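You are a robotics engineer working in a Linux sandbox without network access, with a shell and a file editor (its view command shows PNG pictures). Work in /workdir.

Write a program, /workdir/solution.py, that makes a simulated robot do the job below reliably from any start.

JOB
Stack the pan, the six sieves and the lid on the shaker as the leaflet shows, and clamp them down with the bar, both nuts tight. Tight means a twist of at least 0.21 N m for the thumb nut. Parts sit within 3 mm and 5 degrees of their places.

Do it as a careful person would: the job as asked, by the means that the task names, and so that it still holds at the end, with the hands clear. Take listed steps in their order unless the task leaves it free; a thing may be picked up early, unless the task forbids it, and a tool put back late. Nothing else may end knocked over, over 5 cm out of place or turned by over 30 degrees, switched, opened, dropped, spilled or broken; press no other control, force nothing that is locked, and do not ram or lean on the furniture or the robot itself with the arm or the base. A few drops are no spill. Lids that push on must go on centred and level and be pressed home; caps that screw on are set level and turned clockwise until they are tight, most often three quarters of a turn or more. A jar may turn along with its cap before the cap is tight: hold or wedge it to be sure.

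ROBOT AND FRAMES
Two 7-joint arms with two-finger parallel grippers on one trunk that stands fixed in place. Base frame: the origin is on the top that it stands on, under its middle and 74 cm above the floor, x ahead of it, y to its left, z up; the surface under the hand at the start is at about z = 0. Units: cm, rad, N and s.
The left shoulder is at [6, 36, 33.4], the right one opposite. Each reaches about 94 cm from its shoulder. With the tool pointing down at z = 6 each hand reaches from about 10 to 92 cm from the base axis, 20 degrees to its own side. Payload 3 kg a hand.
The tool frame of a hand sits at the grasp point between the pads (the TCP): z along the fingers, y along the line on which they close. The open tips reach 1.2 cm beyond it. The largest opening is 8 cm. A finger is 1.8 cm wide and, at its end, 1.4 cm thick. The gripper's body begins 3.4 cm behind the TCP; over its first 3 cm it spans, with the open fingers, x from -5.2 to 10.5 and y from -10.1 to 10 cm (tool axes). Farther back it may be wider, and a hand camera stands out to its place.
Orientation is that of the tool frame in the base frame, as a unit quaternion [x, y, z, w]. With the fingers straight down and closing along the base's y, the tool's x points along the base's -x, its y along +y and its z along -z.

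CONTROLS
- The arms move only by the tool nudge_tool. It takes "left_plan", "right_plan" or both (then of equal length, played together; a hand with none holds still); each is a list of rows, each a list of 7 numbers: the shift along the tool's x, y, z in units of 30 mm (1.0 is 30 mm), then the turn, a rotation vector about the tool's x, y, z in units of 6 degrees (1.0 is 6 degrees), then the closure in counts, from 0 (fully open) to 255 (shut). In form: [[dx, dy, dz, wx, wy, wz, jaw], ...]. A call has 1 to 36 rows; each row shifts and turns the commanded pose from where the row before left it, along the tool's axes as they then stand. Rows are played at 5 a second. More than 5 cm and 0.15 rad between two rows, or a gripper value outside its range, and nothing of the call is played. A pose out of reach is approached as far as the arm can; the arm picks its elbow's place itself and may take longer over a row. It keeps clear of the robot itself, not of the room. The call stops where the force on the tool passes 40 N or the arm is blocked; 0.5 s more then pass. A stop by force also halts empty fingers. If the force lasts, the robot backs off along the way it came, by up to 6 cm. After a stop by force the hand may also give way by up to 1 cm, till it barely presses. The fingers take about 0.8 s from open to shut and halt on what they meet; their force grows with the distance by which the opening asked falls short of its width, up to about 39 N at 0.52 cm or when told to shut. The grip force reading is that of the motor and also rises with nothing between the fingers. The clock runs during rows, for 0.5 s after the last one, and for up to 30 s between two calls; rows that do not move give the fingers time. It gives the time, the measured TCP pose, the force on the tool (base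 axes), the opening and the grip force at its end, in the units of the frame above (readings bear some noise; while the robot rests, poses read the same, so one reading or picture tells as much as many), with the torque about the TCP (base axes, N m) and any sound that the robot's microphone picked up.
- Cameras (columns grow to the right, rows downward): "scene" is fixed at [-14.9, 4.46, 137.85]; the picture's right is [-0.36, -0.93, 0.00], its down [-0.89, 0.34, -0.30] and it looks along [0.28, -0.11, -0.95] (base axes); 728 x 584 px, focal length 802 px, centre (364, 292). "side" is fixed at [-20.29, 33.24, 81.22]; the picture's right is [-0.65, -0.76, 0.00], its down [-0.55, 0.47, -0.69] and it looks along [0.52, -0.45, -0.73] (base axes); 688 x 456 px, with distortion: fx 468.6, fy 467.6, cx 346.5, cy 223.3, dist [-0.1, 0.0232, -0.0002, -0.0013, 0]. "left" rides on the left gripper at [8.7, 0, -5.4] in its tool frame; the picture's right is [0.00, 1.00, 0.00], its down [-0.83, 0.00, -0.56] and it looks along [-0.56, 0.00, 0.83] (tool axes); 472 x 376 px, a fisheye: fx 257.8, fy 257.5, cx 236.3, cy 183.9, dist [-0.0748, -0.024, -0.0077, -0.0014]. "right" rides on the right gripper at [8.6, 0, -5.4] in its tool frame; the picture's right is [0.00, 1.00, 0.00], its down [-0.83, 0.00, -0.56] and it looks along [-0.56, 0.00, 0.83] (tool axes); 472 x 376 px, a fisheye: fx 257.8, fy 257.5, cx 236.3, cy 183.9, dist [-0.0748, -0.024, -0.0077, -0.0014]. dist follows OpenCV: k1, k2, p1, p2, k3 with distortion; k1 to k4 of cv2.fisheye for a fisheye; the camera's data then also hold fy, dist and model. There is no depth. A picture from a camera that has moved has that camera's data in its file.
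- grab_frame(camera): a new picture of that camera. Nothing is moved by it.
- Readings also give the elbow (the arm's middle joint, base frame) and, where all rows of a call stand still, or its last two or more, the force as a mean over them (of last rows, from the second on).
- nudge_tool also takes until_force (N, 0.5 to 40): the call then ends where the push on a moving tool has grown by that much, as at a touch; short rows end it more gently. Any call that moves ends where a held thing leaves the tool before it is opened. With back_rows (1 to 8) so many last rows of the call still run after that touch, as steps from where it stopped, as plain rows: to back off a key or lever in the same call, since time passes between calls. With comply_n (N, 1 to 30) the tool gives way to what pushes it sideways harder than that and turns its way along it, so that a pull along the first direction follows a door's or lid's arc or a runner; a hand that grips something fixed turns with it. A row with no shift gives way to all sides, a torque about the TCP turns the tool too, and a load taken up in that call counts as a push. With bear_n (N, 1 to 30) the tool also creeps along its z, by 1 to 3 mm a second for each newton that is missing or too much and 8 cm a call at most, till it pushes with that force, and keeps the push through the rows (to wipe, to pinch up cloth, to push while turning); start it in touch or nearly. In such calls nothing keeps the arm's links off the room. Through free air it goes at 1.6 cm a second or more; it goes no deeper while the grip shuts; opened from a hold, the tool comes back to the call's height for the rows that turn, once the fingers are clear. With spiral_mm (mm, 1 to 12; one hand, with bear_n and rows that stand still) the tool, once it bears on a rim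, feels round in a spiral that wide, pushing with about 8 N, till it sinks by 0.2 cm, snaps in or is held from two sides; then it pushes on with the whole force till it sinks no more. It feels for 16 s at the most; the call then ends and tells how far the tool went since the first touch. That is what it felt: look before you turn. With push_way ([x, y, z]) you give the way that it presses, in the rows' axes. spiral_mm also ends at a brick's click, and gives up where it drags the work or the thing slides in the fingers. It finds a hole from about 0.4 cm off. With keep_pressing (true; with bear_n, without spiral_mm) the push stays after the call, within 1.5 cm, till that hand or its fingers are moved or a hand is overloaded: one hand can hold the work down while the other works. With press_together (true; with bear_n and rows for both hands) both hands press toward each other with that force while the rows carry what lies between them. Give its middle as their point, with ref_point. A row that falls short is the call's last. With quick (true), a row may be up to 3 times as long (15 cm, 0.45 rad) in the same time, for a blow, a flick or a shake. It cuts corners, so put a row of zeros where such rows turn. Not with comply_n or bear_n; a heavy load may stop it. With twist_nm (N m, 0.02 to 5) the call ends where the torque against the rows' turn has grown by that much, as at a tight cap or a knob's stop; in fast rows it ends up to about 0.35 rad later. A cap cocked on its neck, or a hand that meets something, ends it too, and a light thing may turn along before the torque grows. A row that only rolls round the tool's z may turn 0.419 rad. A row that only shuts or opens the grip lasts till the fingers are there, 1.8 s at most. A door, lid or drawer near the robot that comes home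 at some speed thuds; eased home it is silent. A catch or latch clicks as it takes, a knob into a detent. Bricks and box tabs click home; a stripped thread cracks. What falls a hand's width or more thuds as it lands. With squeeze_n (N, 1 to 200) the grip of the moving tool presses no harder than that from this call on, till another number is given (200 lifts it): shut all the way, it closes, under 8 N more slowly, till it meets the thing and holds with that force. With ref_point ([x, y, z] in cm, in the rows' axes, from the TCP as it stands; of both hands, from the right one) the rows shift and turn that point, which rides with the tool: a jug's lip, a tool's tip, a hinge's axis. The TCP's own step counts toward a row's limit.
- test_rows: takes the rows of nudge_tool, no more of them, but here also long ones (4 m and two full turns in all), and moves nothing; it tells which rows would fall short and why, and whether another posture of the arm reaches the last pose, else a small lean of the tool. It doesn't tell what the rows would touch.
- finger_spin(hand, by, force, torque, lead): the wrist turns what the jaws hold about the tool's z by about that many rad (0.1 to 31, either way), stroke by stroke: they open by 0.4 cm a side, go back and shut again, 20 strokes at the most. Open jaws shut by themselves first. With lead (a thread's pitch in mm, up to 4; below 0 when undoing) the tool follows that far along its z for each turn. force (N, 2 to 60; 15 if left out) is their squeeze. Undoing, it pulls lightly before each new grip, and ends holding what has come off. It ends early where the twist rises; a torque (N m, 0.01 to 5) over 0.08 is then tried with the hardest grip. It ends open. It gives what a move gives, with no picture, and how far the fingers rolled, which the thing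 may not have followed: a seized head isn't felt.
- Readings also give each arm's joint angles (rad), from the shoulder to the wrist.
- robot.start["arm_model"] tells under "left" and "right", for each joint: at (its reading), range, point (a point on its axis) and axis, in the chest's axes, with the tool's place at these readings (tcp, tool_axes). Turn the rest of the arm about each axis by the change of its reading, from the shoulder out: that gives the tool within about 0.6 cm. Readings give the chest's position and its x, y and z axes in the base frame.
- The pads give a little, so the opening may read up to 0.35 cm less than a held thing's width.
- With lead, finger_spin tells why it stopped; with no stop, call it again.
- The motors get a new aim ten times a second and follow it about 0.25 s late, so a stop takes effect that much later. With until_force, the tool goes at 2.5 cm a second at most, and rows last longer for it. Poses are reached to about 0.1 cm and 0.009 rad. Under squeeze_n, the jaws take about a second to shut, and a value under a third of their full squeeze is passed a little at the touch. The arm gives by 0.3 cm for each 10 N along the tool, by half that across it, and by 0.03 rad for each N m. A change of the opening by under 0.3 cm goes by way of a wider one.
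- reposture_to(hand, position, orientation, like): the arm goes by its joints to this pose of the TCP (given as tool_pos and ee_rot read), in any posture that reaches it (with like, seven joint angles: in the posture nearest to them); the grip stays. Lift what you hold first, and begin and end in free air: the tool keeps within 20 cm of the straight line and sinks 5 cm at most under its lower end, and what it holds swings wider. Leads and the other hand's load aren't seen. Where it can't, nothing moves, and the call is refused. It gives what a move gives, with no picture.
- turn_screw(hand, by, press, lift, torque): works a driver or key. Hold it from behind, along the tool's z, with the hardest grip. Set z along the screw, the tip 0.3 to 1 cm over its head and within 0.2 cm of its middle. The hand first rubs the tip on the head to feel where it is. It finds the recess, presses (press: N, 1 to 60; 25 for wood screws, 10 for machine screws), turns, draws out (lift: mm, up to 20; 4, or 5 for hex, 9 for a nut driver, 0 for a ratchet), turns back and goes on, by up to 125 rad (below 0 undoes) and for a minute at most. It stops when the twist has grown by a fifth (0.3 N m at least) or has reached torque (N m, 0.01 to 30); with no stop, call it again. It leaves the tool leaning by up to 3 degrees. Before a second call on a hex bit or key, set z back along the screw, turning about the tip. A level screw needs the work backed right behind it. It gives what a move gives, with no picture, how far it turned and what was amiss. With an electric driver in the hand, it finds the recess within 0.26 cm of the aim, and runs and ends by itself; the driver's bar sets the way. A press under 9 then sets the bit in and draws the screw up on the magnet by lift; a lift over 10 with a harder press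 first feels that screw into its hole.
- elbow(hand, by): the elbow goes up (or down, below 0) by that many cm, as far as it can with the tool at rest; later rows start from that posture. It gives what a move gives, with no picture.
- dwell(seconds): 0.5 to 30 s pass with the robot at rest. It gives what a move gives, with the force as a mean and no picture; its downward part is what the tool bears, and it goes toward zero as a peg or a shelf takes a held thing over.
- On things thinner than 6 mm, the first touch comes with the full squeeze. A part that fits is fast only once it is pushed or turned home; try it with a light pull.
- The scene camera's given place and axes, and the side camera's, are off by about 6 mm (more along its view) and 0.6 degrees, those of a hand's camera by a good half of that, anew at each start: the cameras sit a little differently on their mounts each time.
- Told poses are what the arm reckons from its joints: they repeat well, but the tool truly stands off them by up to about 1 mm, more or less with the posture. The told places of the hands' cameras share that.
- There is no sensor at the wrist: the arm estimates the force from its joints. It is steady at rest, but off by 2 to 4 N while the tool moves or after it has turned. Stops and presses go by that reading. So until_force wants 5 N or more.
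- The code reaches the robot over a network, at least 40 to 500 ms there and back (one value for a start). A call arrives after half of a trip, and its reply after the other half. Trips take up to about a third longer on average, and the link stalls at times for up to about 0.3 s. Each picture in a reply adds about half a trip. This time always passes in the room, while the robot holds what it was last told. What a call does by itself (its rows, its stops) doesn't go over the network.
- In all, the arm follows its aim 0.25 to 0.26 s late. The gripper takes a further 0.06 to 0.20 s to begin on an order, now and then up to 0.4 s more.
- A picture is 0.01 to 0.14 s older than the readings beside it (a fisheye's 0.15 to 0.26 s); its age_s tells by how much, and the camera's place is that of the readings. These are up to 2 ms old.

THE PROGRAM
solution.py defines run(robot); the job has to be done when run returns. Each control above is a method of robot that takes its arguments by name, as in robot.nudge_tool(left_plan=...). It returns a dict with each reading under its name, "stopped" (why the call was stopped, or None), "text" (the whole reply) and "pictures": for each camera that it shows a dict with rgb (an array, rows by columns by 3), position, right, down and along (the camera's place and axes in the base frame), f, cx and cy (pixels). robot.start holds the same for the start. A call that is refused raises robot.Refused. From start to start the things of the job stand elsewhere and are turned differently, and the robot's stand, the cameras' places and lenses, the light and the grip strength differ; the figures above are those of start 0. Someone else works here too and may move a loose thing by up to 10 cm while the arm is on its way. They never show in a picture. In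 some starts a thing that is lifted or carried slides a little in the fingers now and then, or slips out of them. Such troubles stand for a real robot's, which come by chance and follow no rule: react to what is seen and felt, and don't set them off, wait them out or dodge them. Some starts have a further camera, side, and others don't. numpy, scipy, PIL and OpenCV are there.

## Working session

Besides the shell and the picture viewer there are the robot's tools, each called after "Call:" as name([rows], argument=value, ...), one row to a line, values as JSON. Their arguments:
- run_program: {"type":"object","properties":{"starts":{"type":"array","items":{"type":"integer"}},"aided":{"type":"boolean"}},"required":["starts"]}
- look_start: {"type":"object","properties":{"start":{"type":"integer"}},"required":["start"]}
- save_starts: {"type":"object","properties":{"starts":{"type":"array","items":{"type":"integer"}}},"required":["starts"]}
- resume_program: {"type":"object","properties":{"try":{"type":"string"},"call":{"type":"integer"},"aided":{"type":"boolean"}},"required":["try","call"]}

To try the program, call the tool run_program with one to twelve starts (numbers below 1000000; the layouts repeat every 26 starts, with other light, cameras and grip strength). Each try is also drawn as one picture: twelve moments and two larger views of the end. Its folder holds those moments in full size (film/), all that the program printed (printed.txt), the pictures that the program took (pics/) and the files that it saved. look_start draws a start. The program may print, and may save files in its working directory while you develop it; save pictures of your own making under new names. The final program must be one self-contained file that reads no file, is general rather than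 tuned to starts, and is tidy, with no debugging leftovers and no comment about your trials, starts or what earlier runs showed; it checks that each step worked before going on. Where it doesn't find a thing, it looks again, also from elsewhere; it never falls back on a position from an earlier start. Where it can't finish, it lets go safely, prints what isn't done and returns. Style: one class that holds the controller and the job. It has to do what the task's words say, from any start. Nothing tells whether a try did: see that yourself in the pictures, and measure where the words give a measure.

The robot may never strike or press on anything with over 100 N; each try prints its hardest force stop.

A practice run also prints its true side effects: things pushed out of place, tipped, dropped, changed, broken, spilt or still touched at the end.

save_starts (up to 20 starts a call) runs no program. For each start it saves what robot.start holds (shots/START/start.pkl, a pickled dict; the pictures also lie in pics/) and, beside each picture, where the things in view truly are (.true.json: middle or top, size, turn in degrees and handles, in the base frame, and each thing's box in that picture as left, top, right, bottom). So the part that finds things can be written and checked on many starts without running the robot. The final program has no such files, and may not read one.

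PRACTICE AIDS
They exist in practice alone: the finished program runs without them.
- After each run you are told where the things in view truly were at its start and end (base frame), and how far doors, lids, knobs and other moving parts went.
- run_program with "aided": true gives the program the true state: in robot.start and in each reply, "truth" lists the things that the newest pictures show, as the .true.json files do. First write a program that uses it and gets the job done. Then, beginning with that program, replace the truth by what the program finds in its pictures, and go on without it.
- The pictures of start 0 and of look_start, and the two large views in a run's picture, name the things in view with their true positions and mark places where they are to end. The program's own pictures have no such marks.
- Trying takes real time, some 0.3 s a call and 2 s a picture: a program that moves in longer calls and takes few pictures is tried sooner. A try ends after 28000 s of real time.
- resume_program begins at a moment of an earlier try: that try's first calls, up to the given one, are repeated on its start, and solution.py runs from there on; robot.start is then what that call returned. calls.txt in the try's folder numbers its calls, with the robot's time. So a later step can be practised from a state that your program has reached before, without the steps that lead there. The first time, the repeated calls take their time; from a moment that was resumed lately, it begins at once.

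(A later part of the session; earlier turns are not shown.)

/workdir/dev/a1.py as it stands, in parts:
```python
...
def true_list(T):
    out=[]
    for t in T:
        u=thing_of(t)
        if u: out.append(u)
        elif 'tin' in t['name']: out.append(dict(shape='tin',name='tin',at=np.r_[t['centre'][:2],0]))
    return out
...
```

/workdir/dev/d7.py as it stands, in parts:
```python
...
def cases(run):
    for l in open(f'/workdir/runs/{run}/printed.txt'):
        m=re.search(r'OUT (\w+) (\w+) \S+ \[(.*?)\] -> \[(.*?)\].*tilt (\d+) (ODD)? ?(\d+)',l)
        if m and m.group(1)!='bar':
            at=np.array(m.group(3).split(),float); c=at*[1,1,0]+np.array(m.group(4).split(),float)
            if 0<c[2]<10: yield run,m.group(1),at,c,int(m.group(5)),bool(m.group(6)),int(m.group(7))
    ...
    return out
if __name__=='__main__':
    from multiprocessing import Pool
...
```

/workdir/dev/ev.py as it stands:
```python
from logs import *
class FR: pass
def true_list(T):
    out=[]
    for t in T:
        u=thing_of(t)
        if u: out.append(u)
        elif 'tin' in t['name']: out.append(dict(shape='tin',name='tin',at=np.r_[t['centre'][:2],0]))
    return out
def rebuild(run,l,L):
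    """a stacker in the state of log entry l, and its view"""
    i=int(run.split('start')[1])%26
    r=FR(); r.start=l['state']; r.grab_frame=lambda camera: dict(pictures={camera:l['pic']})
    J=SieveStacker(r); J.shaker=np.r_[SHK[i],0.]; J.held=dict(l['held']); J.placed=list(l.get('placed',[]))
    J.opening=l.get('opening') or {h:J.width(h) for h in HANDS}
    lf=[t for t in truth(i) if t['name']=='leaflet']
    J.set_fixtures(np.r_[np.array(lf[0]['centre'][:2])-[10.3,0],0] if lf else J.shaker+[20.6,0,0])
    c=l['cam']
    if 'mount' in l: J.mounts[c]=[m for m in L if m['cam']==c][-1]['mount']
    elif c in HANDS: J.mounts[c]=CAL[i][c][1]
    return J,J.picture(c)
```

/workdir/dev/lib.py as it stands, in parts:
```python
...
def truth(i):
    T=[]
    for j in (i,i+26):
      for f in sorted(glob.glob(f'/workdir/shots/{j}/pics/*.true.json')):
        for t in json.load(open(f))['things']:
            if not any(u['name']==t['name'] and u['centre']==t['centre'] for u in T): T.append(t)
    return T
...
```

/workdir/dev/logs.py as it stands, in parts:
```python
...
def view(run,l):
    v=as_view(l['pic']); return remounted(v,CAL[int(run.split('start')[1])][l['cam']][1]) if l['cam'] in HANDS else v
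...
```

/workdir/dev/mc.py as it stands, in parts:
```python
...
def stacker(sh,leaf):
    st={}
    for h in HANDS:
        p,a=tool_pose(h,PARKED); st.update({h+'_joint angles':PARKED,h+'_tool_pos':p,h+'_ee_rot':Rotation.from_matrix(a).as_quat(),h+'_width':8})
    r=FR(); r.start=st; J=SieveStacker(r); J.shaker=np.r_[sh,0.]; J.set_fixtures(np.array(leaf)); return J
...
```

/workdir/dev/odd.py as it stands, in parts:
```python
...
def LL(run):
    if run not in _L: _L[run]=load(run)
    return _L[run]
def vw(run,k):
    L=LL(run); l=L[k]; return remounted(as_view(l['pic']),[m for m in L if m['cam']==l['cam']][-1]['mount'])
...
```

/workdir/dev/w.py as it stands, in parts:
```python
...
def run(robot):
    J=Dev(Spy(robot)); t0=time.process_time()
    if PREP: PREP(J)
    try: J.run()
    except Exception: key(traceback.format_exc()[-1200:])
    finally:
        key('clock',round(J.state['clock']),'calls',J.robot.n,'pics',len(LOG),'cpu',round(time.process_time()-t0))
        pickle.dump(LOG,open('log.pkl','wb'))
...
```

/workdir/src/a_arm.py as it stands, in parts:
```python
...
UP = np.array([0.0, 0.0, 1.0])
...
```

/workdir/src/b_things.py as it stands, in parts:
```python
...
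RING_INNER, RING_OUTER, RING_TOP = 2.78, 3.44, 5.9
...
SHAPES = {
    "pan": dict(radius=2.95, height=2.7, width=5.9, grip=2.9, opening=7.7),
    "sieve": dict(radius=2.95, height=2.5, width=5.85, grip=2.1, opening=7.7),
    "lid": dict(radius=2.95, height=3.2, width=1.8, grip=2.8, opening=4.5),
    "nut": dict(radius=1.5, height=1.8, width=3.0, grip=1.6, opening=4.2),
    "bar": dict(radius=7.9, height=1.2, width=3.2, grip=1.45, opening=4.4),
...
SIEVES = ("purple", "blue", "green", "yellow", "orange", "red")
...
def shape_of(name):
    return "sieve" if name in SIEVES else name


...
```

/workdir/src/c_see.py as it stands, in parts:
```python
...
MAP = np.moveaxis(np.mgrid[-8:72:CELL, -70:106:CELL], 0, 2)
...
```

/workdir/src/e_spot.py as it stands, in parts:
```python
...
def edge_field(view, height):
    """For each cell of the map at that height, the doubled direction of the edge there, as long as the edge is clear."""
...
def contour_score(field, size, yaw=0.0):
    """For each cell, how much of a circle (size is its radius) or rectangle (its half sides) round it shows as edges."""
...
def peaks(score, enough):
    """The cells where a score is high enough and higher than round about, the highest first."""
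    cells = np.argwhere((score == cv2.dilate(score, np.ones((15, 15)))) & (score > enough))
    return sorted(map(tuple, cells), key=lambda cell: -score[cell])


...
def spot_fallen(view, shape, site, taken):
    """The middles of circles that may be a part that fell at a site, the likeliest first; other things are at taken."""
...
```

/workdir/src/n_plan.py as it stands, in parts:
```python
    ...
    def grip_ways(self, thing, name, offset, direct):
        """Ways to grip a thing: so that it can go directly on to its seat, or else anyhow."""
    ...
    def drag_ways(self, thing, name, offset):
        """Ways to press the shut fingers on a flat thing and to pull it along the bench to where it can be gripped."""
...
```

Call:
run_program(starts=[1,2,7,9,10,20], aided=true)

```text
start 1: the program ran to its end; ended at 1537 s after 610 calls; force stops 0; side effects: none; picture: runs/042_start1/film.png
truly, at the start (base frame, cm): catch pan middle [51.0, -36.3, 1.4], turned 79.0 degrees; purple sieve middle [45.9, 12.0, 1.3], turned 39.0 degrees; blue sieve middle [13.6, 19.3, 1.3], turned 89.0 degrees; green sieve middle [29.0, -23.2, 1.3], turned -138.0 degrees; yellow sieve middle [27.1, 20.6, 1.3], turned 132.0 degrees; orange sieve middle [43.1, 41.9, 1.3], turned -170.0 degrees; red sieve middle [39.4, -15.3, 1.3], turned 179.0 degrees; sieve lid middle [44.6, 1.4, 1.6], turned -88.0 degrees; clamp bar middle [12.7, 4.2, 0.6], turned -70.0 degrees; thumb nut middle [29.4, -15.2, 0.9], turned -119.0 degrees; thumb nut middle [46.7, -24.3, 0.9], turned -78.0 degrees; leaflet middle [61.9, 1.5, 13.3], turned -90.0 degrees; iron powder tin middle [65.0, -43.5, 4.5], turned -96.0 degrees
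truly, at the end (base frame, cm): catch pan middle [51.0, -36.3, 1.4], turned 79.0 degrees; purple sieve middle [44.9, 13.6, 1.3], turned 117.0 degrees; blue sieve middle [30.1, -13.0, 1.3], turned -47.0 degrees; green sieve middle [29.0, -23.2, 1.3], turned -138.0 degrees; yellow sieve middle [36.9, -35.6, 1.3], turned -102.0 degrees; orange sieve middle [45.1, -10.2, 1.3], turned -12.0 degrees; red sieve middle [41.4, -19.2, 1.3], turned -42.0 degrees; sieve lid middle [39.6, -13.5, 1.6], turned -11.0 degrees; clamp bar middle [12.7, 4.2, 0.6], turned -70.0 degrees; thumb nut middle [45.7, -14.7, 0.9], turned 180.0 degrees; thumb nut middle [29.0, 25.7, 0.9], turned -33.0 degrees; bar rest middle [43.0, 25.2, 0.7], turned -91.0 degrees; leaflet middle [61.9, 1.5, 13.3], turned -90.0 degrees
']
LET FALL [ 39.6 -21.4  22.4] on red
FALLEN ok sieve [ 40.9 -18.5   1.3] tilt 1 0.65 pic 40 TRUE red sieve [ 0.  -0.1  0. ] 0
FALLEN WRONG upturned sieve [ 34.9 -28.9   1.1] tilt 1 0.63 pic 43 TRUE orange sieve [-0.1 -0.1  0.2] 180
ASIDE orange 181
FALLEN ok sieve [ 45.  -10.3   1.3] tilt 1 0.63 pic 48 TRUE orange sieve [-0.1 -0.1  0. ] 0
ASIDE orange 212
=== nut 219
LET FALL [ 45.6 -14.5  11.1] on orange
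FALLEN ok nut [ 45.7 -14.7   0.9] tilt 1 0.58 pic 57 TRUE thumb nut [ 0.  0. -0.] 0
ASIDE nut 250
=== purple 257
DROP 266 nudge [46.09, 12.36, 30.18]
SOUND 266 ['heard: thud']
The sieve slipped out of the right hand.
NOTAKE purple 266; FALLEN ok sieve [45.7 12.6  1.3] tilt 1 0.65 pic 66 TRUE purple sieve [ 0.   0.1 -0. ] 0
SOUND 289 ['heard: thud']
LET FALL [43.  23.3 23.8] on rest
FALLEN WRONG upturned sieve [42.8 23.9  2.2] tilt 12 0.59 pic 72 TRUE purple sieve [ 0.1 -0.   0.1] 169
ASIDE purple 315
SLID purple 320 [-0.02  0.   -0.37] [-0. -0. -0.]
FALLEN ok sieve [44.9 13.7  1.3] tilt 0 0.67 pic 77 TRUE purple sieve [ 0.1 -0.   0. ] 0
ASIDE purple 344
=== blue 351
ASIDE blue 363
SOUND 382 ['heard: thud']
LET FALL [ 41.9 -20.3  25. ] on red
FALLEN ok sieve [ 40.8 -18.7   1.3] tilt 2 0.56 pic 89 TRUE red sieve [ 0.1  0.1 -0. ] 0
FALLEN ok sieve [ 45.  -10.3   1.3] tilt 1 0.67 pic 92 TRUE orange sieve [0.1 0.1 0. ] 0
FALLEN ok sieve [ 36.9 -35.6   1.2] tilt 0 0.6 pic 95 TRUE yellow sieve [ 0.  -0.   0.1] 0
FALLEN ok sieve [ 45.  -10.3   1.3] tilt 1 0.66 pic 99 TRUE orange sieve [0.1 0.1 0. ] 0
FALLEN WRONG sieve [ 43.5 -22.9   2.5] tilt 37 0.53 pic 102 TRUE blue sieve [0.1 0.  0. ] 36
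ASIDE blue 432
FALLEN ok sieve [ 32.9 -14.3   1.2] tilt 0 0.64 pic 107 TRUE blue sieve [0.1 0.  0.1] 0
ASIDE blue 466
=== lid 473
ASIDE lid 482
NOTAKE lid 491; SOUND 506 ['heard: thud']
LET FALL [ 38.7 -14.7  17.3] on red
FALLEN ok sieve [ 30.1 -12.8   1.3] tilt 1 0.66 pic 120 TRUE blue sieve [-0.  -0.2  0. ] 0
FALLEN ok sieve [ 45.1 -10.1   1.3] tilt 0 0.63 pic 123 TRUE orange sieve [ 0.  -0.1  0. ] 0
FALLEN WRONG upturned lid [30.8  1.6  4. ] tilt 3 0.55 pic 126 TRUE blue sieve [ -0.7 -14.6  -2.7] 0
FALLEN ok sieve [ 30.1 -12.9   1.3] tilt 1 0.71 pic 130 TRUE blue sieve [ 0.  -0.1 -0. ] 0
FALLEN ok sieve [ 29.  -23.1   1.3] tilt 1 0.66 pic 133 TRUE green sieve [-0.  -0.1 -0. ] 0
FALLEN WRONG upturned lid [30.8  1.6  4. ] tilt 4 0.57 pic 136 TRUE blue sieve [ -0.7 -14.6  -2.7] 0
NOTAKE lid 573; STUCK the lid was not found within reach
clock 1536 calls 610 pics 153 cpu 548

start 2: the program ran to its end; ended at 1497 s after 582 calls; force stops 0; side effects: none; picture: runs/042_start2/film.png
truly, at the start (base frame, cm): catch pan middle [22.0, -40.7, 1.4], turned -21.0 degrees; purple sieve middle [16.2, 4.9, 1.3], turned 74.0 degrees; blue sieve middle [20.9, 22.2, 1.3], turned -38.0 degrees; green sieve middle [27.7, -28.6, 1.3], turned 179.0 degrees; yellow sieve middle [34.9, 32.9, 1.3], turned -171.0 degrees; orange sieve middle [31.8, 14.8, 1.3], turned 87.0 degrees; red sieve middle [13.7, -6.8, 1.3], turned 106.0 degrees; sieve lid middle [18.5, -23.8, 1.6], turned -110.0 degrees; clamp bar middle [41.7, 3.3, 0.6], turned -174.0 degrees; thumb nut middle [47.7, -17.3, 0.9], turned 112.0 degrees; thumb nut middle [33.4, -47.3, 0.9], turned 120.0 degrees; leaflet middle [61.9, -6.5, 13.3], turned -90.0 degrees; bar rest middle [43.0, 15.0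, 0.7], turned -90.0 degrees
truly, at the end (base frame, cm): catch pan middle [41.0, -24.6, 1.4], turned 71.0 degrees; purple sieve middle [45.2, -8.7, 1.3], turned -139.0 degrees; blue sieve middle [21.0, 7.3, 1.3], turned -57.0 degrees; green sieve middle [27.7, -28.6, 1.3], turned 179.0 degrees; yellow sieve middle [34.9, 32.9, 1.3], turned -171.0 degrees; orange sieve middle [48.9, 31.5, 1.3], turned 62.0 degrees; red sieve middle [13.7, -6.8, 1.3], turned 106.0 degrees; sieve lid middle [18.5, -23.8, 1.6], turned -110.0 degrees; clamp bar middle [41.7, 3.3, 0.6], turned -174.0 degrees; thumb nut middle [45.0, -16.5, 0.9], turned -111.0 degrees; thumb nut middle [36.8, 11.6, 0.9], turned 135.0 degrees; bar rest middle [44.6, 16.7, 0.7], turned -90.0 degrees
c 25 TRUE catch pan [-0.2 -0.   0.2] 0
ASIDE pan 92
=== nut 99
SOUND 111 ['heard: thud']
LET FALL [40.4 18.5 22.6] on rest
FALLEN WRONG nut [40.8 18.7  0.9] tilt 10 0.54 pic 34 TRUE thumb nut [-0.2 -0.1 -0. ] 0
ASIDE nut 127
The nut slipped out of the right hand.
FALLEN WRONG upturned nut [ 40.6 -20.2   0.9] tilt 1 0.58 pic 39 TRUE thumb nut [-0.1  0.  -0. ] 180
ASIDE nut 163
FALLEN WRONG nut [49.3 31.6  1. ] tilt 8 0.53 pic 44 TRUE thumb nut [-0.2  0.  -0.1] 0
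ASIDE nut 196
SLID nut 205 [ 0.26 -0.    0.09] [-0.  9.  0.]
FALLEN ok nut [ 45.1 -16.6   0.9] tilt 0 0.66 pic 49 TRUE thumb nut [-0.1  0.1 -0. ] 0
ASIDE nut 230
=== purple 241
LET FALL [37.8  1.7  9.4] on bar
FALLEN WRONG sieve [31.1 -8.7  5.2] tilt 15 0.39 pic 59 TRUE thumb nut [13.9 -7.8 -4.3] 0
FALLEN WRONG upturned sieve [38.   8.1  2.2] tilt 19 0.56 pic 62 TRUE purple sieve [ 0.  -0.  -0.1] 161
ASIDE purple 303
FALLEN ok sieve [21.1  7.5  1.4] tilt 1 0.56 pic 67 TRUE purple sieve [-0.1 -0.  -0.1] 0
DROP 330 nudge [21.16, 7.57, 9.13]
The sieve slipped out of the right hand.
NOTAKE purple 331; FALLEN ok sieve [21.2  7.3  1.3] tilt 1 0.58 pic 73 TRUE purple sieve [-0.  -0.1 -0. ] 0
ASIDE purple 350
SLID purple 354 [-0.25 -0.    0.89] [-0. -4. -0.]
=== blue 359
LET FALL [42.2 16.9 16.5] on rest
FALLEN ok sieve [42.3 16.6  1.6] tilt 6 0.54 pic 82 TRUE blue sieve [-0.   0.1 -0. ] 8
FALLEN ok pan [30.7 14.9  1.3] tilt 2 0.55 pic 85 TRUE orange sieve [-0. -0. -0.] 0
FALLEN WRONG sieve [31.1 -8.4  5.5] tilt 11 0.42 pic 88 TRUE purple sieve [14.   0.  -4.2] 0
FALLEN ok sieve [45.2 -8.4  1.1] tilt 3 0.52 pic 92 TRUE purple sieve [-0.1 -0.   0.2] 0
FALLEN WRONG sieve [42.4 16.7  1.5] tilt 10 0.48 pic 95 TRUE blue sieve [-0.1  0.   0.1] 8
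ASIDE blue 428
FALLEN ok sieve [21.   7.6  1.3] tilt 2 0.54 pic 100 TRUE blue sieve [ 0.  -0.1 -0. ] 0
DROP 452 nudge [21.12, 7.61, 9.13]
The sieve slipped out of the right hand.
NOTAKE blue 453; FALLEN ok sieve [21.1  7.6  1.3] tilt 1 0.55 pic 106 TRUE blue sieve [-0. -0. -0.] 0
ASIDE blue 472
=== orange 479
LET FALL [42.7 -5.  13.8] on purple
FALLEN WRONG sieve [30.9 -8.8  5.3] tilt 20 0.41 pic 115 TRUE orange sieve [10.9  5.6 -4. ] 0
FALLEN ok sieve [41.8 -3.2  1.3] tilt 1 0.54 pic 118 TRUE orange sieve [-0. -0. -0.] 0
ASIDE orange 528
DROP 549 nudge [51.19, 28.14, 7.76]
The sieve slipped out of the left hand.
NOTAKE orange 550; FALLEN ok sieve [50.2 29.8  1.3] tilt 1 0.56 pic 127 TRUE orange sieve [ 0. -0.  0.] 0
ASIDE orange 574
clock 1497 calls 582 pics 130 cpu 511

start 7: the program ran to its end; ended at 1418 s after 540 calls; force stops 0; side effects: sv nut1 on the floor; picture: runs/042_start7/film.png
truly, at the start (base frame, cm): catch pan middle [17.3, -26.7, 1.4], turned -8.0 degrees; purple sieve middle [3.9, 16.9, 1.3], turned 28.0 degrees; blue sieve middle [45.6, 20.6, 1.3], turned 163.0 degrees; green sieve middle [15.4, 0.7, 1.3], turned 30.0 degrees; yellow sieve middle [29.3, 23.6, 1.3], turned 23.0 degrees; orange sieve middle [17.2, 12.5, 1.3], turned 7.0 degrees; red sieve middle [23.3, -10.7, 1.3], turned 53.0 degrees; sieve lid middle [49.9, -21.1, 1.6], turned 88.0 degrees; clamp bar middle [45.5, 36.0, 1.8], turned 81.0 degrees; thumb nut middle [36.4, -8.7, 0.9], turned 19.0 degrees; thumb nut middle [39.8, -16.6, 0.9], turned 70.0 degrees; leaflet middle [61.9, 6.5, 13.3], turned -90.0 degrees
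truly, at the end (base frame, cm): catch pan middle [44.8, -9.5, 1.4], turned 35.0 degrees; purple sieve middle [36.8, -29.6, 1.3], turned 76.0 degrees; blue sieve middle [44.8, 14.5, 1.3], turned -115.0 degrees; green sieve middle [44.8, 2.4, 1.3], turned -104.0 degrees; yellow sieve middle [29.6, 23.7, 1.3], turned 24.0 degrees; orange sieve middle [17.2, 12.5, 1.3], turned 7.0 degrees; red sieve middle [24.9, -13.5, 1.3], turned -124.0 degrees; sieve lid middle [49.9, -21.1, 1.6], turned 88.0 degrees; clamp bar middle [45.6, 36.1, 1.8], turned 85.0 degrees; thumb nut middle [36.9, -17.5, 0.9], turned -26.0 degrees; thumb nut middle [-142.2, 41.7, -72.5], turned -138.0 degrees; leaflet middle [61.9, 6.5, 13.3], turned -90.0 degrees; bar rest middle [43.1, 30.6, 0.7], turned -91.0 degrees
=== purple 37
ASIDE purple 47
NOTAKE purple 63; NOTAKE purple 65; LET FALL [42.2 34.8 12.8] on rest
FALLEN WRONG sieve [42.1 38.5  2.3] tilt 33 0.52 pic 26 TRUE purple sieve [-0.   0.1  0.1] 31
ASIDE purple 98
FALLEN ok sieve [ 36.9 -29.6   1.3] tilt 2 0.62 pic 31 TRUE purple sieve [-0.  0. -0.] 0
ASIDE purple 128
=== pan 135
ASIDE pan 147
LET FALL [42.  34.6 12.4] on bar
FALLEN ok pan [32.  32.4  1.4] tilt 1 0.62 pic 43 TRUE catch pan [-0. -0. -0.] 0
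ASIDE pan 184
=== red 192
LET FALL [44.3 31.5 15.4] on rest
FALLEN WRONG sieve [45.7 32.5  4.3] tilt 9 0.58 pic 52 TRUE red sieve [-0.   0.  -0.1] 9
ASIDE red 227
FALLEN ok sieve [ 24.9 -13.5   1.4] tilt 1 0.65 pic 57 TRUE red sieve [-0.   0.  -0.1] 0
ASIDE red 254
=== blue 261
SOUND 273 ['heard: thud']
LET FALL [28.3 26.  19.4] on yellow
NOREACH look_at 281
FALLEN WRONG upturned sieve [ 8.9 21.4  1.2] tilt 1 0.64 pic 65 TRUE blue sieve [0.  0.  0.1] 180
ASIDE blue 298
FALLEN ok sieve [45.  14.5  1.4] tilt 1 0.59 pic 70 TRUE blue sieve [-0.   0.  -0.1] 0
FALLEN WRONG sieve [31.5  6.7  5.2] tilt 16 0.45 pic 73 TRUE orange sieve [-14.3   5.8  -3.9] 0
FALLEN ok sieve [29.6 23.7  1.3] tilt 1 0.67 pic 76 TRUE yellow sieve [ 0.  0. -0.] 0
FALLEN ok sieve [45.  14.5  1.4] tilt 1 0.61 pic 80 TRUE blue sieve [-0.   0.  -0.1] 0
ASIDE blue 368
=== nut 375
SOUND 389 ['heard: thud']
LET FALL [42.8 32.4 25.3] on rest
SOUND 390 ['heard: thud, thud']
FALLEN WRONG nut [45.4 29.8  2.6] tilt 24 0.35 pic 89 TRUE bar rest [-2.3  0.9 -1.9] 0
FALLEN WRONG nut [46.  42.2  1.3] tilt 22 0.36 pic 92 TRUE clamp bar [-0.4 -6.2  0.5] 9
FALLEN WRONG nut [45.9 42.   1. ] tilt 35 0.35 pic 96 TRUE clamp bar [-0.3 -6.   0.8] 9
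FALLEN WRONG nut [45.6 29.6  2.6] tilt 34 0.34 pic 99 TRUE bar rest [-2.5  1.  -1.9] 0
FALLEN WRONG nut [45.7 37.   2.4] tilt 39 0.28 pic 103 TRUE clamp bar [-0.1 -1.  -0.6] 9
FALLEN ok nut [46.  42.   0.9] tilt 0 0.29 pic 106 TRUE clamp bar [-0.4 -6.   0.9] 9
ASIDE nut 461
=== green 468
LET FALL [44.2 32.9  9.8] on rest
FALLEN WRONG sieve [42.5 33.9  3.7] tilt 28 0.55 pic 115 TRUE green sieve [-0.1  0.1 -0.1] 25
ASIDE green 497
FALLEN ok sieve [33.1 -9.4  1.3] tilt 1 0.64 pic 120 TRUE green sieve [-0.1  0.   0. ] 0
ASIDE green 531
clock 1418 calls 540 pics 123 cpu 467

start 9: the program ran to its end; ended at 1339 s after 456 calls; force stops 0; side effects: none; picture: runs/042_start9/film.png
truly, at the start (base frame, cm): catch pan middle [53.9, -30.9, 1.4], turned -73.0 degrees; purple sieve middle [13.4, 8.7, 1.3], turned -52.0 degrees; blue sieve middle [24.0, 35.0, 1.3], turned -169.0 degrees; green sieve middle [43.8, -17.3, 1.3], turned -38.0 degrees; yellow sieve middle [16.2, 21.1, 1.3], turned -54.0 degrees; orange sieve middle [33.2, 17.3, 1.3], turned -35.0 degrees; red sieve middle [35.0, -27.3, 1.3], turned -129.0 degrees; sieve lid middle [43.2, -3.9, 1.6], turned 89.0 degrees; clamp bar middle [44.2, 28.0, 0.6], turned -9.0 degrees; thumb nut middle [15.3, -6.1, 0.9], turned -83.0 degrees; thumb nut middle [32.6, -18.8, 0.9], turned -51.0 degrees; leaflet middle [60.5, -0.7, 13.3], turned -92.0 degrees
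truly, at the end (base frame, cm): catch pan middle [45.1, 8.5, 1.4], turned -94.0 degrees; purple sieve middle [13.4, 8.7, 1.3], turned -52.0 degrees; blue sieve middle [49.0, -35.4, 1.3], turned -153.0 degrees; green sieve middle [38.7, 13.9, 1.3], turned 155.0 degrees; yellow sieve middle [16.2, 21.1, 1.3], turned -54.0 degrees; orange sieve middle [33.0, 17.7, 1.3], turned -30.0 degrees; red sieve middle [35.0, -27.3, 1.3], turned -129.0 degrees; sieve lid middle [43.2, -3.9, 1.6], turned 89.0 degrees; clamp bar middle [44.2, 28.0, 0.6], turned -9.0 degrees; thumb nut middle [44.9, -15.6, 0.9], turned -98.0 degrees; thumb nut middle [43.1, 13.2, 0.9], turned 60.0 degrees; leaflet middle [60.5, -0.7, 13.3], turned -92.0 degrees
=== pan 39
SOUND 52 ['heard: thud']
LET FALL [33.6 16.2 14.9] on orange
FALLEN WRONG pan [30.8 -3.8  5.6] tilt 19 0.45 pic 19 TRUE sieve lid [12.4 -0.1 -4. ] 0
FALLEN WRONG pan [33.4 17.   3.5] tilt 21 0.46 pic 22 TRUE catch pan [-0.1 -0.1  0.1] 21
ASIDE pan 81
FALLEN ok pan [45.2  8.3  1.3] tilt 1 0.5 pic 27 TRUE catch pan [-0.3  0.1  0.1] 0
ASIDE pan 108
=== blue 115
LET FALL [ 43.8 -16.   11.4] on green
FALLEN WRONG sieve [30.6 -3.3  5.7] tilt 19 0.44 pic 36 TRUE sieve lid [12.6 -0.6 -4.1] 0
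FALLEN ok lid [43.3 -4.   1.6] tilt 0 0.59 pic 39 TRUE sieve lid [-0.1  0.1  0. ] 0
FALLEN ok sieve [ 35.  -27.3   1.3] tilt 1 0.64 pic 42 TRUE red sieve [-0. -0. -0.] 0
FALLEN ok lid [43.3 -4.   1.6] tilt 1 0.68 pic 46 TRUE sieve lid [-0.1  0.1 -0. ] 0
FALLEN WRONG sieve [ 43.8 -17.    3.6] tilt 24 0.61 pic 49 TRUE blue sieve [-0.   0.1 -0. ] 24
ASIDE blue 189
FALLEN ok sieve [ 48.7 -35.5   1.3] tilt 2 0.57 pic 54 TRUE blue sieve [-0. -0. -0.] 0
ASIDE blue 216
=== green 223
LET FALL [41.   7.5  9.9] on pan
FALLEN WRONG sieve [30.6 -3.3  5.7] tilt 19 0.44 pic 63 TRUE sieve lid [12.6 -0.6 -4.1] 0
FALLEN ok sieve [33.1 17.6  1.2] tilt 4 0.55 pic 66 TRUE orange sieve [-0.1  0.   0.1] 0
FALLEN ok lid [43.2 -3.9  1.7] tilt 0 0.56 pic 69 TRUE sieve lid [-0.   0.  -0.1] 0
FALLEN WRONG sieve [31.5 -3.6  5. ] tilt 16 0.37 pic 73 TRUE sieve lid [11.7 -0.3 -3.4] 0
FALLEN ok sieve [45.3  8.4  1.3] tilt 1 0.46 pic 76 TRUE catch pan [-0.2  0.1  0.1] 0
FALLEN ok sieve [33.1 17.6  1.3] tilt 2 0.57 pic 79 TRUE orange sieve [-0.1 -0.  -0. ] 0
STUCK the green was not found within reach
=== nut 338
LET FALL [44.1 11.7 11.2] on pan
FALLEN WRONG upturned nut [42.7 13.4  0.9] tilt 0 0.61 pic 102 TRUE thumb nut [-0.1  0.   0. ] 180
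FALLEN WRONG upturned nut [42.7 13.4  1. ] tilt 1 0.54 pic 106 TRUE thumb nut [-0.1  0.  -0.1] 180
FALLEN WRONG upturned nut [42.7 13.3  0.9] tilt 0 0.53 pic 110 TRUE thumb nut [-0.1  0.1 -0. ] 180
FALLEN WRONG upturned nut [42.8 13.3  0.9] tilt 0 0.56 pic 114 TRUE thumb nut [-0.1  0.1 -0. ] 180
FALLEN WRONG upturned nut [42.8 13.3  0.9] tilt 0 0.51 pic 118 TRUE thumb nut [-0.1  0.1 -0. ] 180
ASIDE nut 445
clock 1339 calls 456 pics 122 cpu 493

start 10: the program ran to its end; ended at 1514 s after 563 calls; force stops 0; side effects: none; picture: runs/042_start10/film.png
truly, at the start (base frame, cm): catch pan middle [38.6, -9.8, 1.4], turned 7.0 degrees; purple sieve middle [44.2, 1.1, 1.3], turned 41.0 degrees; blue sieve middle [22.3, 20.1, 1.3], turned 121.0 degrees; green sieve middle [45.6, 16.9, 1.3], turned 147.0 degrees; yellow sieve middle [5.7, 19.6, 1.3], turned 32.0 degrees; orange sieve middle [38.4, 45.9, 1.3], turned -28.0 degrees; red sieve middle [36.7, -30.4, 1.3], turned -25.0 degrees; sieve lid middle [14.2, -0.7, 1.6], turned 136.0 degrees; clamp bar middle [52.6, 39.0, 0.6], turned 67.0 degrees; thumb nut middle [8.8, -10.9, 0.9], turned 89.0 degrees; thumb nut middle [49.3, -18.0, 0.9], turned 12.0 degrees; iron powder tin middle [65.0, -38.5, 4.5], turned -96.0 degrees; leaflet middle [61.9, 6.5, 13.3], turned -90.0 degrees
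truly, at the end (base frame, cm): catch pan middle [41.2, -9.6, 1.4], turned 110.0 degrees; purple sieve middle [44.2, 1.2, 1.3], turned 41.0 degrees; blue sieve middle [48.9, -21.5, 1.3], turned 141.0 degrees; green sieve middle [45.7, 17.1, 1.3], turned 145.0 degrees; yellow sieve middle [5.7, 19.6, 1.3], turned 32.0 degrees; orange sieve middle [32.9, -9.4, 1.3], turned -108.0 degrees; red sieve middle [36.7, -30.4, 1.3], turned -25.0 degrees; sieve lid middle [14.2, -0.7, 1.6], turned 136.0 degrees; clamp bar middle [52.6, 39.0, 0.6], turned 67.0 degrees; thumb nut middle [43.2, 2.0, 1.7], turned -111.0 degrees; thumb nut middle [28.8, -17.5, 0.9], turned -164.0 degrees; leaflet middle [61.9, 6.5, 13.3], turned -90.0 degrees
 [ 0.1 -0.1 -0. ] 0
ASIDE blue 183
ASIDE blue 199
=== pan 206
SOUND 217 ['heard: thud']
LET FALL [46.   0.6 21.1] on purple
FALLEN WRONG pan [46.2  0.4  3.9] tilt 1 0.56 pic 50 TRUE catch pan [ 0.  0. -0.] 0
ASIDE pan 233
FALLEN ok pan [40.9 -9.5  1.4] tilt 1 0.61 pic 55 TRUE catch pan [ 0.1  0.1 -0. ] 0
ASIDE pan 258
=== nut 265
SOUND 276 ['heard: thud']
LET FALL [42.9  2.3 16.6] on purple
FALLEN ok sieve [44.   1.2  1.3] tilt 0 0.67 pic 64 TRUE purple sieve [ 0.1 -0.1  0. ] 0
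FALLEN ok nut [ 24.9 -13.4   0.9] tilt 0 0.58 pic 67 TRUE thumb nut [-0.  0. -0.] 0
FALLEN ok lid [14.1 -0.7  1.6] tilt 0 0.75 pic 70 TRUE sieve lid [0.1 0.  0. ] 0
FALLEN ok nut [ 24.9 -13.4   0.9] tilt 0 0.59 pic 74 TRUE thumb nut [-0.  0.  0.] 0
FALLEN WRONG nut [43.1  2.   1.7] tilt 4 0.67 pic 77 TRUE thumb nut [0.1 0.  0. ] 0
NOREACH recover 328
FALLEN WRONG nut [43.   2.   1.7] tilt 2 0.68 pic 81 TRUE thumb nut [ 0.2 -0.  -0. ] 0
NOREACH recover 340
FALLEN WRONG nut [43.1  2.   1.7] tilt 3 0.7 pic 85 TRUE thumb nut [ 0.1 -0.   0. ] 0
NOREACH recover 352
FALLEN ok sieve [44.1  1.3  1.2] tilt 1 0.59 pic 89 TRUE purple sieve [-0.  -0.2  0.1] 0
FALLEN ok nut [ 24.9 -13.4   0.9] tilt 1 0.61 pic 92 TRUE thumb nut [-0. -0. -0.] 0
FALLEN ok lid [14.2 -0.8  1.6] tilt 1 0.65 pic 95 TRUE sieve lid [ 0.   0.1 -0. ] 0
FALLEN ok nut [ 24.9 -13.4   0.9] tilt 1 0.61 pic 99 TRUE thumb nut [-0.  0.  0.] 0
FALLEN WRONG nut [43.   2.   1.6] tilt 4 0.7 pic 102 TRUE thumb nut [0.2 0.  0.1] 0
NOREACH recover 404
FALLEN WRONG nut [43.1  2.   1.8] tilt 2 0.64 pic 106 TRUE thumb nut [ 0.1 -0.  -0.1] 0
NOREACH recover 416
ASIDE nut 426
=== orange 436
FALLEN ok sieve [44.1  1.1  1.3] tilt 1 0.64 pic 113 TRUE purple sieve [ 0. -0. -0.] 0
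FALLEN WRONG upturned sieve [31.2  6.4  5.2] tilt 5 0.48 pic 116 TRUE thumb nut [12.  -4.4 -3.5] 0
FALLEN ok sieve [45.6 17.1  1.3] tilt 0 0.67 pic 119 TRUE green sieve [ 0.1 -0.   0. ] 0
FALLEN ok sieve [44.   1.2  1.2] tilt 0 0.59 pic 123 TRUE purple sieve [ 0.1 -0.1  0.1] 0
FALLEN ok sieve [45.6 17.1  1.3] tilt 1 0.68 pic 126 TRUE green sieve [0.1 0.  0. ] 0
FALLEN WRONG upturned sieve [31.2  6.2  5.4] tilt 8 0.43 pic 129 TRUE thumb nut [12.  -4.2 -3.7] 0
SOUND 509 ['heard: thud']
LET FALL [41.6 -6.3 17.1] on pan
FALLEN WRONG sieve [39.6 -4.5  2.6] tilt 38 0.54 pic 135 TRUE orange sieve [ 0.1 -0.1 -0.1] 38
ASIDE orange 530
FALLEN ok sieve [ 41.1 -17.4   1.4] tilt 0 0.62 pic 140 TRUE orange sieve [ 0.  -0.  -0.1] 0
ASIDE orange 555
clock 1514 calls 563 pics 143 cpu 609

start 20: the program ran to its end; ended at 1459 s after 569 calls; force stops 0; side effects: none; picture: runs/042_start20/film.png
truly, at the start (base frame, cm): catch pan middle [29.2, -34.0, 1.4], turned 120.0 degrees; purple sieve middle [24.7, 38.2, 1.3], turned -124.0 degrees; blue sieve middle [44.5, 12.3, 1.3], turned 77.0 degrees; green sieve middle [16.6, 3.3, 1.3], turned 164.0 degrees; yellow sieve middle [27.8, 26.3, 1.3], turned -180.0 degrees; orange sieve middle [16.0, 16.1, 1.3], turned 148.0 degrees; red sieve middle [25.9, -15.5, 1.3], turned -65.0 degrees; sieve lid middle [35.3, -9.5, 1.6], turned -68.0 degrees; clamp bar middle [40.1, 28.9, 2.0], turned -54.0 degrees; thumb nut middle [45.8, -9.1, 0.9], turned 39.0 degrees; thumb nut middle [39.4, -18.3, 0.9], turned -122.0 degrees; leaflet middle [61.9, 1.6, 13.3], turned -89.0 degrees; bar rest middle [40.1, 28.9, 0.7], turned -54.0 degrees
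truly, at the end (base frame, cm): catch pan middle [45.1, -29.4, 1.4], turned -121.0 degrees; purple sieve middle [45.0, 2.5, 1.3], turned -155.0 degrees; blue sieve middle [44.5, 12.4, 1.3], turned 77.0 degrees; green sieve middle [33.0, -25.5, 1.3], turned -41.0 degrees; yellow sieve middle [27.7, 26.6, 1.3], turned 180.0 degrees; orange sieve middle [29.0, -9.6, 1.3], turned 35.0 degrees; red sieve middle [21.5, -13.7, 1.3], turned -15.0 degrees; sieve lid middle [36.9, -13.5, 1.6], turned -176.0 degrees; clamp bar middle [40.1, 28.9, 2.0], turned -54.0 degrees; thumb nut middle [45.0, -17.5, 0.9], turned -136.0 degrees; thumb nut middle [45.0, -5.5, 0.9], turned -94.0 degrees; leaflet middle [61.9, 1.6, 13.3], turned -89.0 degrees
=== pan 37
NOREACH run 49
NOREACH run 49
LET FALL [45.1 10.7 11.8] on blue
FALLEN WRONG pan [45.5 10.2  3.8] tilt 2 0.52 pic 19 TRUE catch pan [-0.  -0.   0.1] 0
ASIDE pan 69
FALLEN ok pan [ 44.9 -29.7   1.3] tilt 0 0.58 pic 24 TRUE catch pan [0.1 0.2 0.1] 0
ASIDE pan 96
=== nut 103
NOTAKE nut 108; LET FALL [43.4  8.3  9. ] on blue
FALLEN WRONG upturned nut [43.   0.8  0.9] tilt 0 0.59 pic 35 TRUE thumb nut [ 0.1  0.1 -0. ] 180
ASIDE nut 146
FALLEN ok nut [ 45.  -17.6   0.9] tilt 0 0.64 pic 40 TRUE thumb nut [ 0.   0.1 -0. ] 0
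ASIDE nut 174
=== lid 181
LET FALL [44.7  9.8  8. ] on blue
FALLEN WRONG upturned lid [31.   6.6  4.1] tilt 4 0.52 pic 49 TRUE sieve lid [13.3  0.8 -1.2] 40
FALLEN ok sieve [44.6 12.4  1.3] tilt 1 0.55 pic 52 TRUE blue sieve [-0.1  0.  -0. ] 0
FALLEN WRONG lid [44.4  7.4  2.9] tilt 40 0.63 pic 55 TRUE sieve lid [-0.1  0.   0. ] 40
ASIDE lid 231
FALLEN ok lid [ 37.  -13.5   1.6] tilt 1 0.66 pic 60 TRUE sieve lid [ 0.  0. -0.] 0
ASIDE lid 258
=== purple 265
ASIDE purple 275
SOUND 296 ['heard: thud']
LET FALL [ 47.3 -30.7  19. ] on pan
FALLEN WRONG sieve [ 49.4 -31.6   2.4] tilt 39 0.43 pic 72 TRUE purple sieve [-0.  -0.   0.2] 43
ASIDE purple 313
FALLEN ok sieve [45.1  2.4  1.3] tilt 1 0.62 pic 77 TRUE purple sieve [-0.  0. -0.] 0
ASIDE purple 344
=== red 351
LET FALL [39.2 31.2 11.8] on bar
FALLEN WRONG sieve [34.8 29.5  2.5] tilt 35 0.57 pic 86 TRUE red sieve [-0.  0. -0.] 35
ASIDE red 380
FALLEN ok sieve [ 20.9 -13.6   1.4] tilt 1 0.63 pic 91 TRUE red sieve [ 0.1  0.  -0.1] 0
ASIDE red 407
=== green 414
LET FALL [27.8 22.  12.8] on yellow
FALLEN ok sieve [32.8 23.2  1.3] tilt 1 0.57 pic 100 TRUE green sieve [-0.1 -0.  -0. ] 0
ASIDE green 453
ASIDE green 470
=== orange 477
SOUND 491 ['heard: thud']
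LET FALL [ 19.4 -13.4  24.4] on red
FALLEN WRONG upturned sieve [31.4  6.4  5.3] tilt 12 0.47 pic 112 TRUE purple sieve [13.6 -3.9 -4. ] 0
FALLEN ok lid [ 37.  -13.5   1.6] tilt 1 0.67 pic 115 TRUE sieve lid [-0.1  0.  -0. ] 0
FALLEN WRONG sieve [ 21.2 -13.6   3.4] tilt 31 0.54 pic 118 TRUE orange sieve [0.  0.1 0.2] 33
ASIDE orange 527
FALLEN ok sieve [28.9 -9.6  1.3] tilt 2 0.65 pic 123 TRUE orange sieve [-0.  0. -0.] 0
ASIDE orange 562
clock 1459 calls 569 pics 126 cpu 462
```

```bash
cd /workdir/dev; cat > d15.py <<'E'
from odd import *
import re,os
from d7 import cases
def spot(view, shape, site, taken, P):
    heights = (1.2, 2.5, 4.5); eye=view['origin']; by=[]
    for height in heights:
        score = contour_score(edge_field(view, height), 0.97 * SHAPES[shape]["radius"]) - P[0] * np.linalg.norm(MAP - site[:2], axis=2)
        for at in taken:
            seen = at + (at-eye)*(height-at[2])/(at-eye)[2]
            score -= P[1] * np.exp(-((MAP - seen[:2]) ** 2).sum(2) / P[2]**2)
        by.append(score)
    by=np.array(by); score=by.max(0)
    return [np.r_[MAP[i, j], heights[by[:, i, j].argmax()]] for i, j in peaks(score, 0.2)]
PS=[None,(.012,.4,1.0),(.012,.5,1.0),(.012,.5,1.3),(.012,.4,1.5),(.012,.6,1.5),(.008,.5,1.3),(.016,.5,1.3)]
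def more(run):
    L=LL(run); name=None
    lines=open(f'../runs/{run}/moves.txt').read().split('\n')
    for i,l in enumerate(lines):
        if l.startswith('!! ==='): name=l.split()[2]
        m=re.search(r'LET FALL \[(.*?)\]',l)
        if m:
            site=np.array(m.group(1).split(),float); k=next(int(x.split()[2]) for x in lines[i:] if ' PIC ' in x)
            full={'pan':'catch pan','lid':'sieve lid','nut':'thumb nut'}.get(name,name+' sieve')
            T=[t for t in L[k]['truth'] if t['name']==full and not any(u['name']==name and np.linalg.norm((u['at']-t['centre'])[:2])<1 for u in L[k]['things'])]
            if T: t=T[0]; yield name,site,np.array(t['centre']),t['tilt']>5 or t['centre'][2]>1.9,k,k
def job(run):
    out=[]; L=LL(run)
    C=more(run) if run[:3]=='042' else ((n,s,c,o,k-1,k-2) for _,n,s,c,t,o,k in cases(run))
    for name,site,c,odd,k,k0 in C:
        v=vw(run,k); th=[t for t in L[k0]['things'] if t['shape'] not in('bar','rest')]; r=[]
        for P in PS:
            S=spot(v,shape_of(name),site,[t['at']+2*UP for t in th]+[np.r_[L[k]['shaker'][:2],RING_TOP]],P) if P else spot_fallen(v,shape_of(name),site,[t['at'] for t in th]+[L[k]['shaker']])
            s=c-v['origin']; d=[np.linalg.norm(p-(c+s*(p[2]-c[2])/s[2])) for p in S[:9]]+[0]
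            i=int(np.argmax(np.array(d)<1.7)); r.append(i if i<len(d)-1 else 9)
        out.append((odd,run,name,k,c,r))
    return out
if __name__=='__main__':
    from multiprocessing import Pool
    with Pool(2,maxtasksperchild=1) as p: R=sum(p.map(job,[r for r in sorted(os.listdir('../runs')) if r[:3] in('038','042')],1),[])
    for r in R:
        if max(r[-1])>1: print(*r)
    for odd in (0,1):
        A=np.array([r[-1] for r in R if r[0]==odd]); print(odd,len(A),(A==0).sum(0),(A<2).sum(0),(A<4).sum(0))
E
python d15.py
cat > d16.py <<'E'
from mc import *
i=int(sys.argv[1]); name=sys.argv[2]
T=truth(i); lf=[t for t in T if t['name']=='leaflet']; sh=np.array(SHK[i],float)
J=stacker(sh,np.r_[np.array(lf[0]['centre'][:2])-[10.3,0],0]); print(sh,lf[0])
T=[dict(t,misses=0) for t in true_list(T) if t['name'] in ('nut','rest')]; print([(t['name'],t['at']) for t in T])
J.placed=['pan',*SIEVES,'lid','bar']
for t in T:
    if t['name']==name:
        J.things=[t]; W=list(islice(J.grip_ways(t,name,0,False),3)); print(t['at'],[(w['hand'],round(w['cost'],1),np.degrees([w['load']['lean'],w['spin']]),w['back']) for w in W], next(J.drag_ways(t,name,6.2),None) is not None)
E
python d16.py 0 nut
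```

```text
False 038_start0 yellow 66 [ 45.8 -12.9   1.3] [1, 2, 2, 2, 2, 7, 2, 3]
False 038_start0 yellow 74 [ 45.  -13.    1.3] [1, 2, 1, 2, 2, 7, 2, 3]
False 038_start0 red 82 [41.4 -9.6  1.3] [2, 2, 1, 0, 1, 0, 0, 0]
False 038_start0 yellow 128 [ 45.9 -13.8   1.3] [1, 0, 0, 0, 0, 2, 0, 0]
False 038_start2 red 40 [ 8.2 -5.2  1.3] [2, 0, 0, 0, 0, 0, 0, 0]
True 038_start3 yellow 64 [41.  -4.7  3. ] [3, 4, 6, 9, 4, 9, 9, 9]
True 038_start4 purple 69 [17.3 -3.3  3.5] [3, 2, 2, 4, 1, 9, 5, 9]
False 038_start4 green 145 [  4.  -24.6   1.3] [2, 1, 1, 1, 1, 1, 1, 1]
True 038_start6 red 102 [31.1 -3.   6.8] [1, 1, 1, 1, 1, 2, 1, 1]
False 038_start7 purple 56 [ 3.5 16.9  1.3] [1, 0, 0, 0, 1, 9, 0, 1]
False 038_start8 purple 44 [ 6.9 -4.7  1.3] [6, 4, 3, 1, 1, 0, 2, 1]
False 038_start8 nut 64 [41.7 -2.3  0.9] [0, 2, 3, 9, 9, 9, 9, 9]
False 038_start8 pan 126 [46.8  8.7  1.5] [2, 0, 0, 0, 0, 0, 0, 0]
True 042_start1 blue 85 [ 43.6 -22.9   2.5] [3, 1, 1, 0, 0, 0, 0, 0]
True 042_start1 lid 116 [ 39.6 -13.5   1.6] [8, 5, 4, 2, 2, 1, 3, 2]
True 042_start20 lid 45 [44.3  7.4  2.9] [2, 0, 0, 0, 0, 0, 0, 0]
True 042_start20 orange 108 [ 21.2 -13.5   3.6] [2, 0, 0, 0, 0, 0, 0, 0]
True 042_start7 nut 85 [-142.2   41.7  -72.5] [9, 9, 9, 9, 9, 9, 9, 9]
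True 042_start9 blue 32 [ 43.8 -16.9   3.6] [3, 0, 0, 0, 1, 0, 0, 0]
True 042_start9 green 59 [37.9 14.7  2.4] [3, 1, 0, 0, 0, 0, 0, 0]
0 196 [183 189 189 190 188 189 188 190] [191 191 193 193 193 191 192 193] [195 195 196 195 195 192 195 195]
1 40 [26 32 33 35 34 35 35 35] [31 36 36 36 37 36 36 36] [38 37 37 37 38 37 37 37]
[31.  -8.5] {'name': 'leaflet', 'centre': [61.9, -7.8, 13.3], 'size': [42.0, 19.3, 26.5], 'yaw': -91.0, 'tilt': 0, 'foot_top_z': [0.0, 26.5], 'box': [43, 106, 334, 296]}
[('nut', array([ 17.4, -30.1,   0. ])), ('nut', array([ 57.3, -34.3,   0. ])), ('rest', array([43., 15.,  0.]))]
[ 17.4 -30.1   0. ] [] False
[ 57.3 -34.3   0. ] [('right', np.float64(3.4), array([ 22., 100.]), array([ 0.,  0., 28.])), ('right', np.float64(3.4), array([ 22., 100.]), array([ 0.,  0., 28.])), ('right', np.float64(3.4), array([22., 90.]), array([ 0.,  0., 28.]))] True
```

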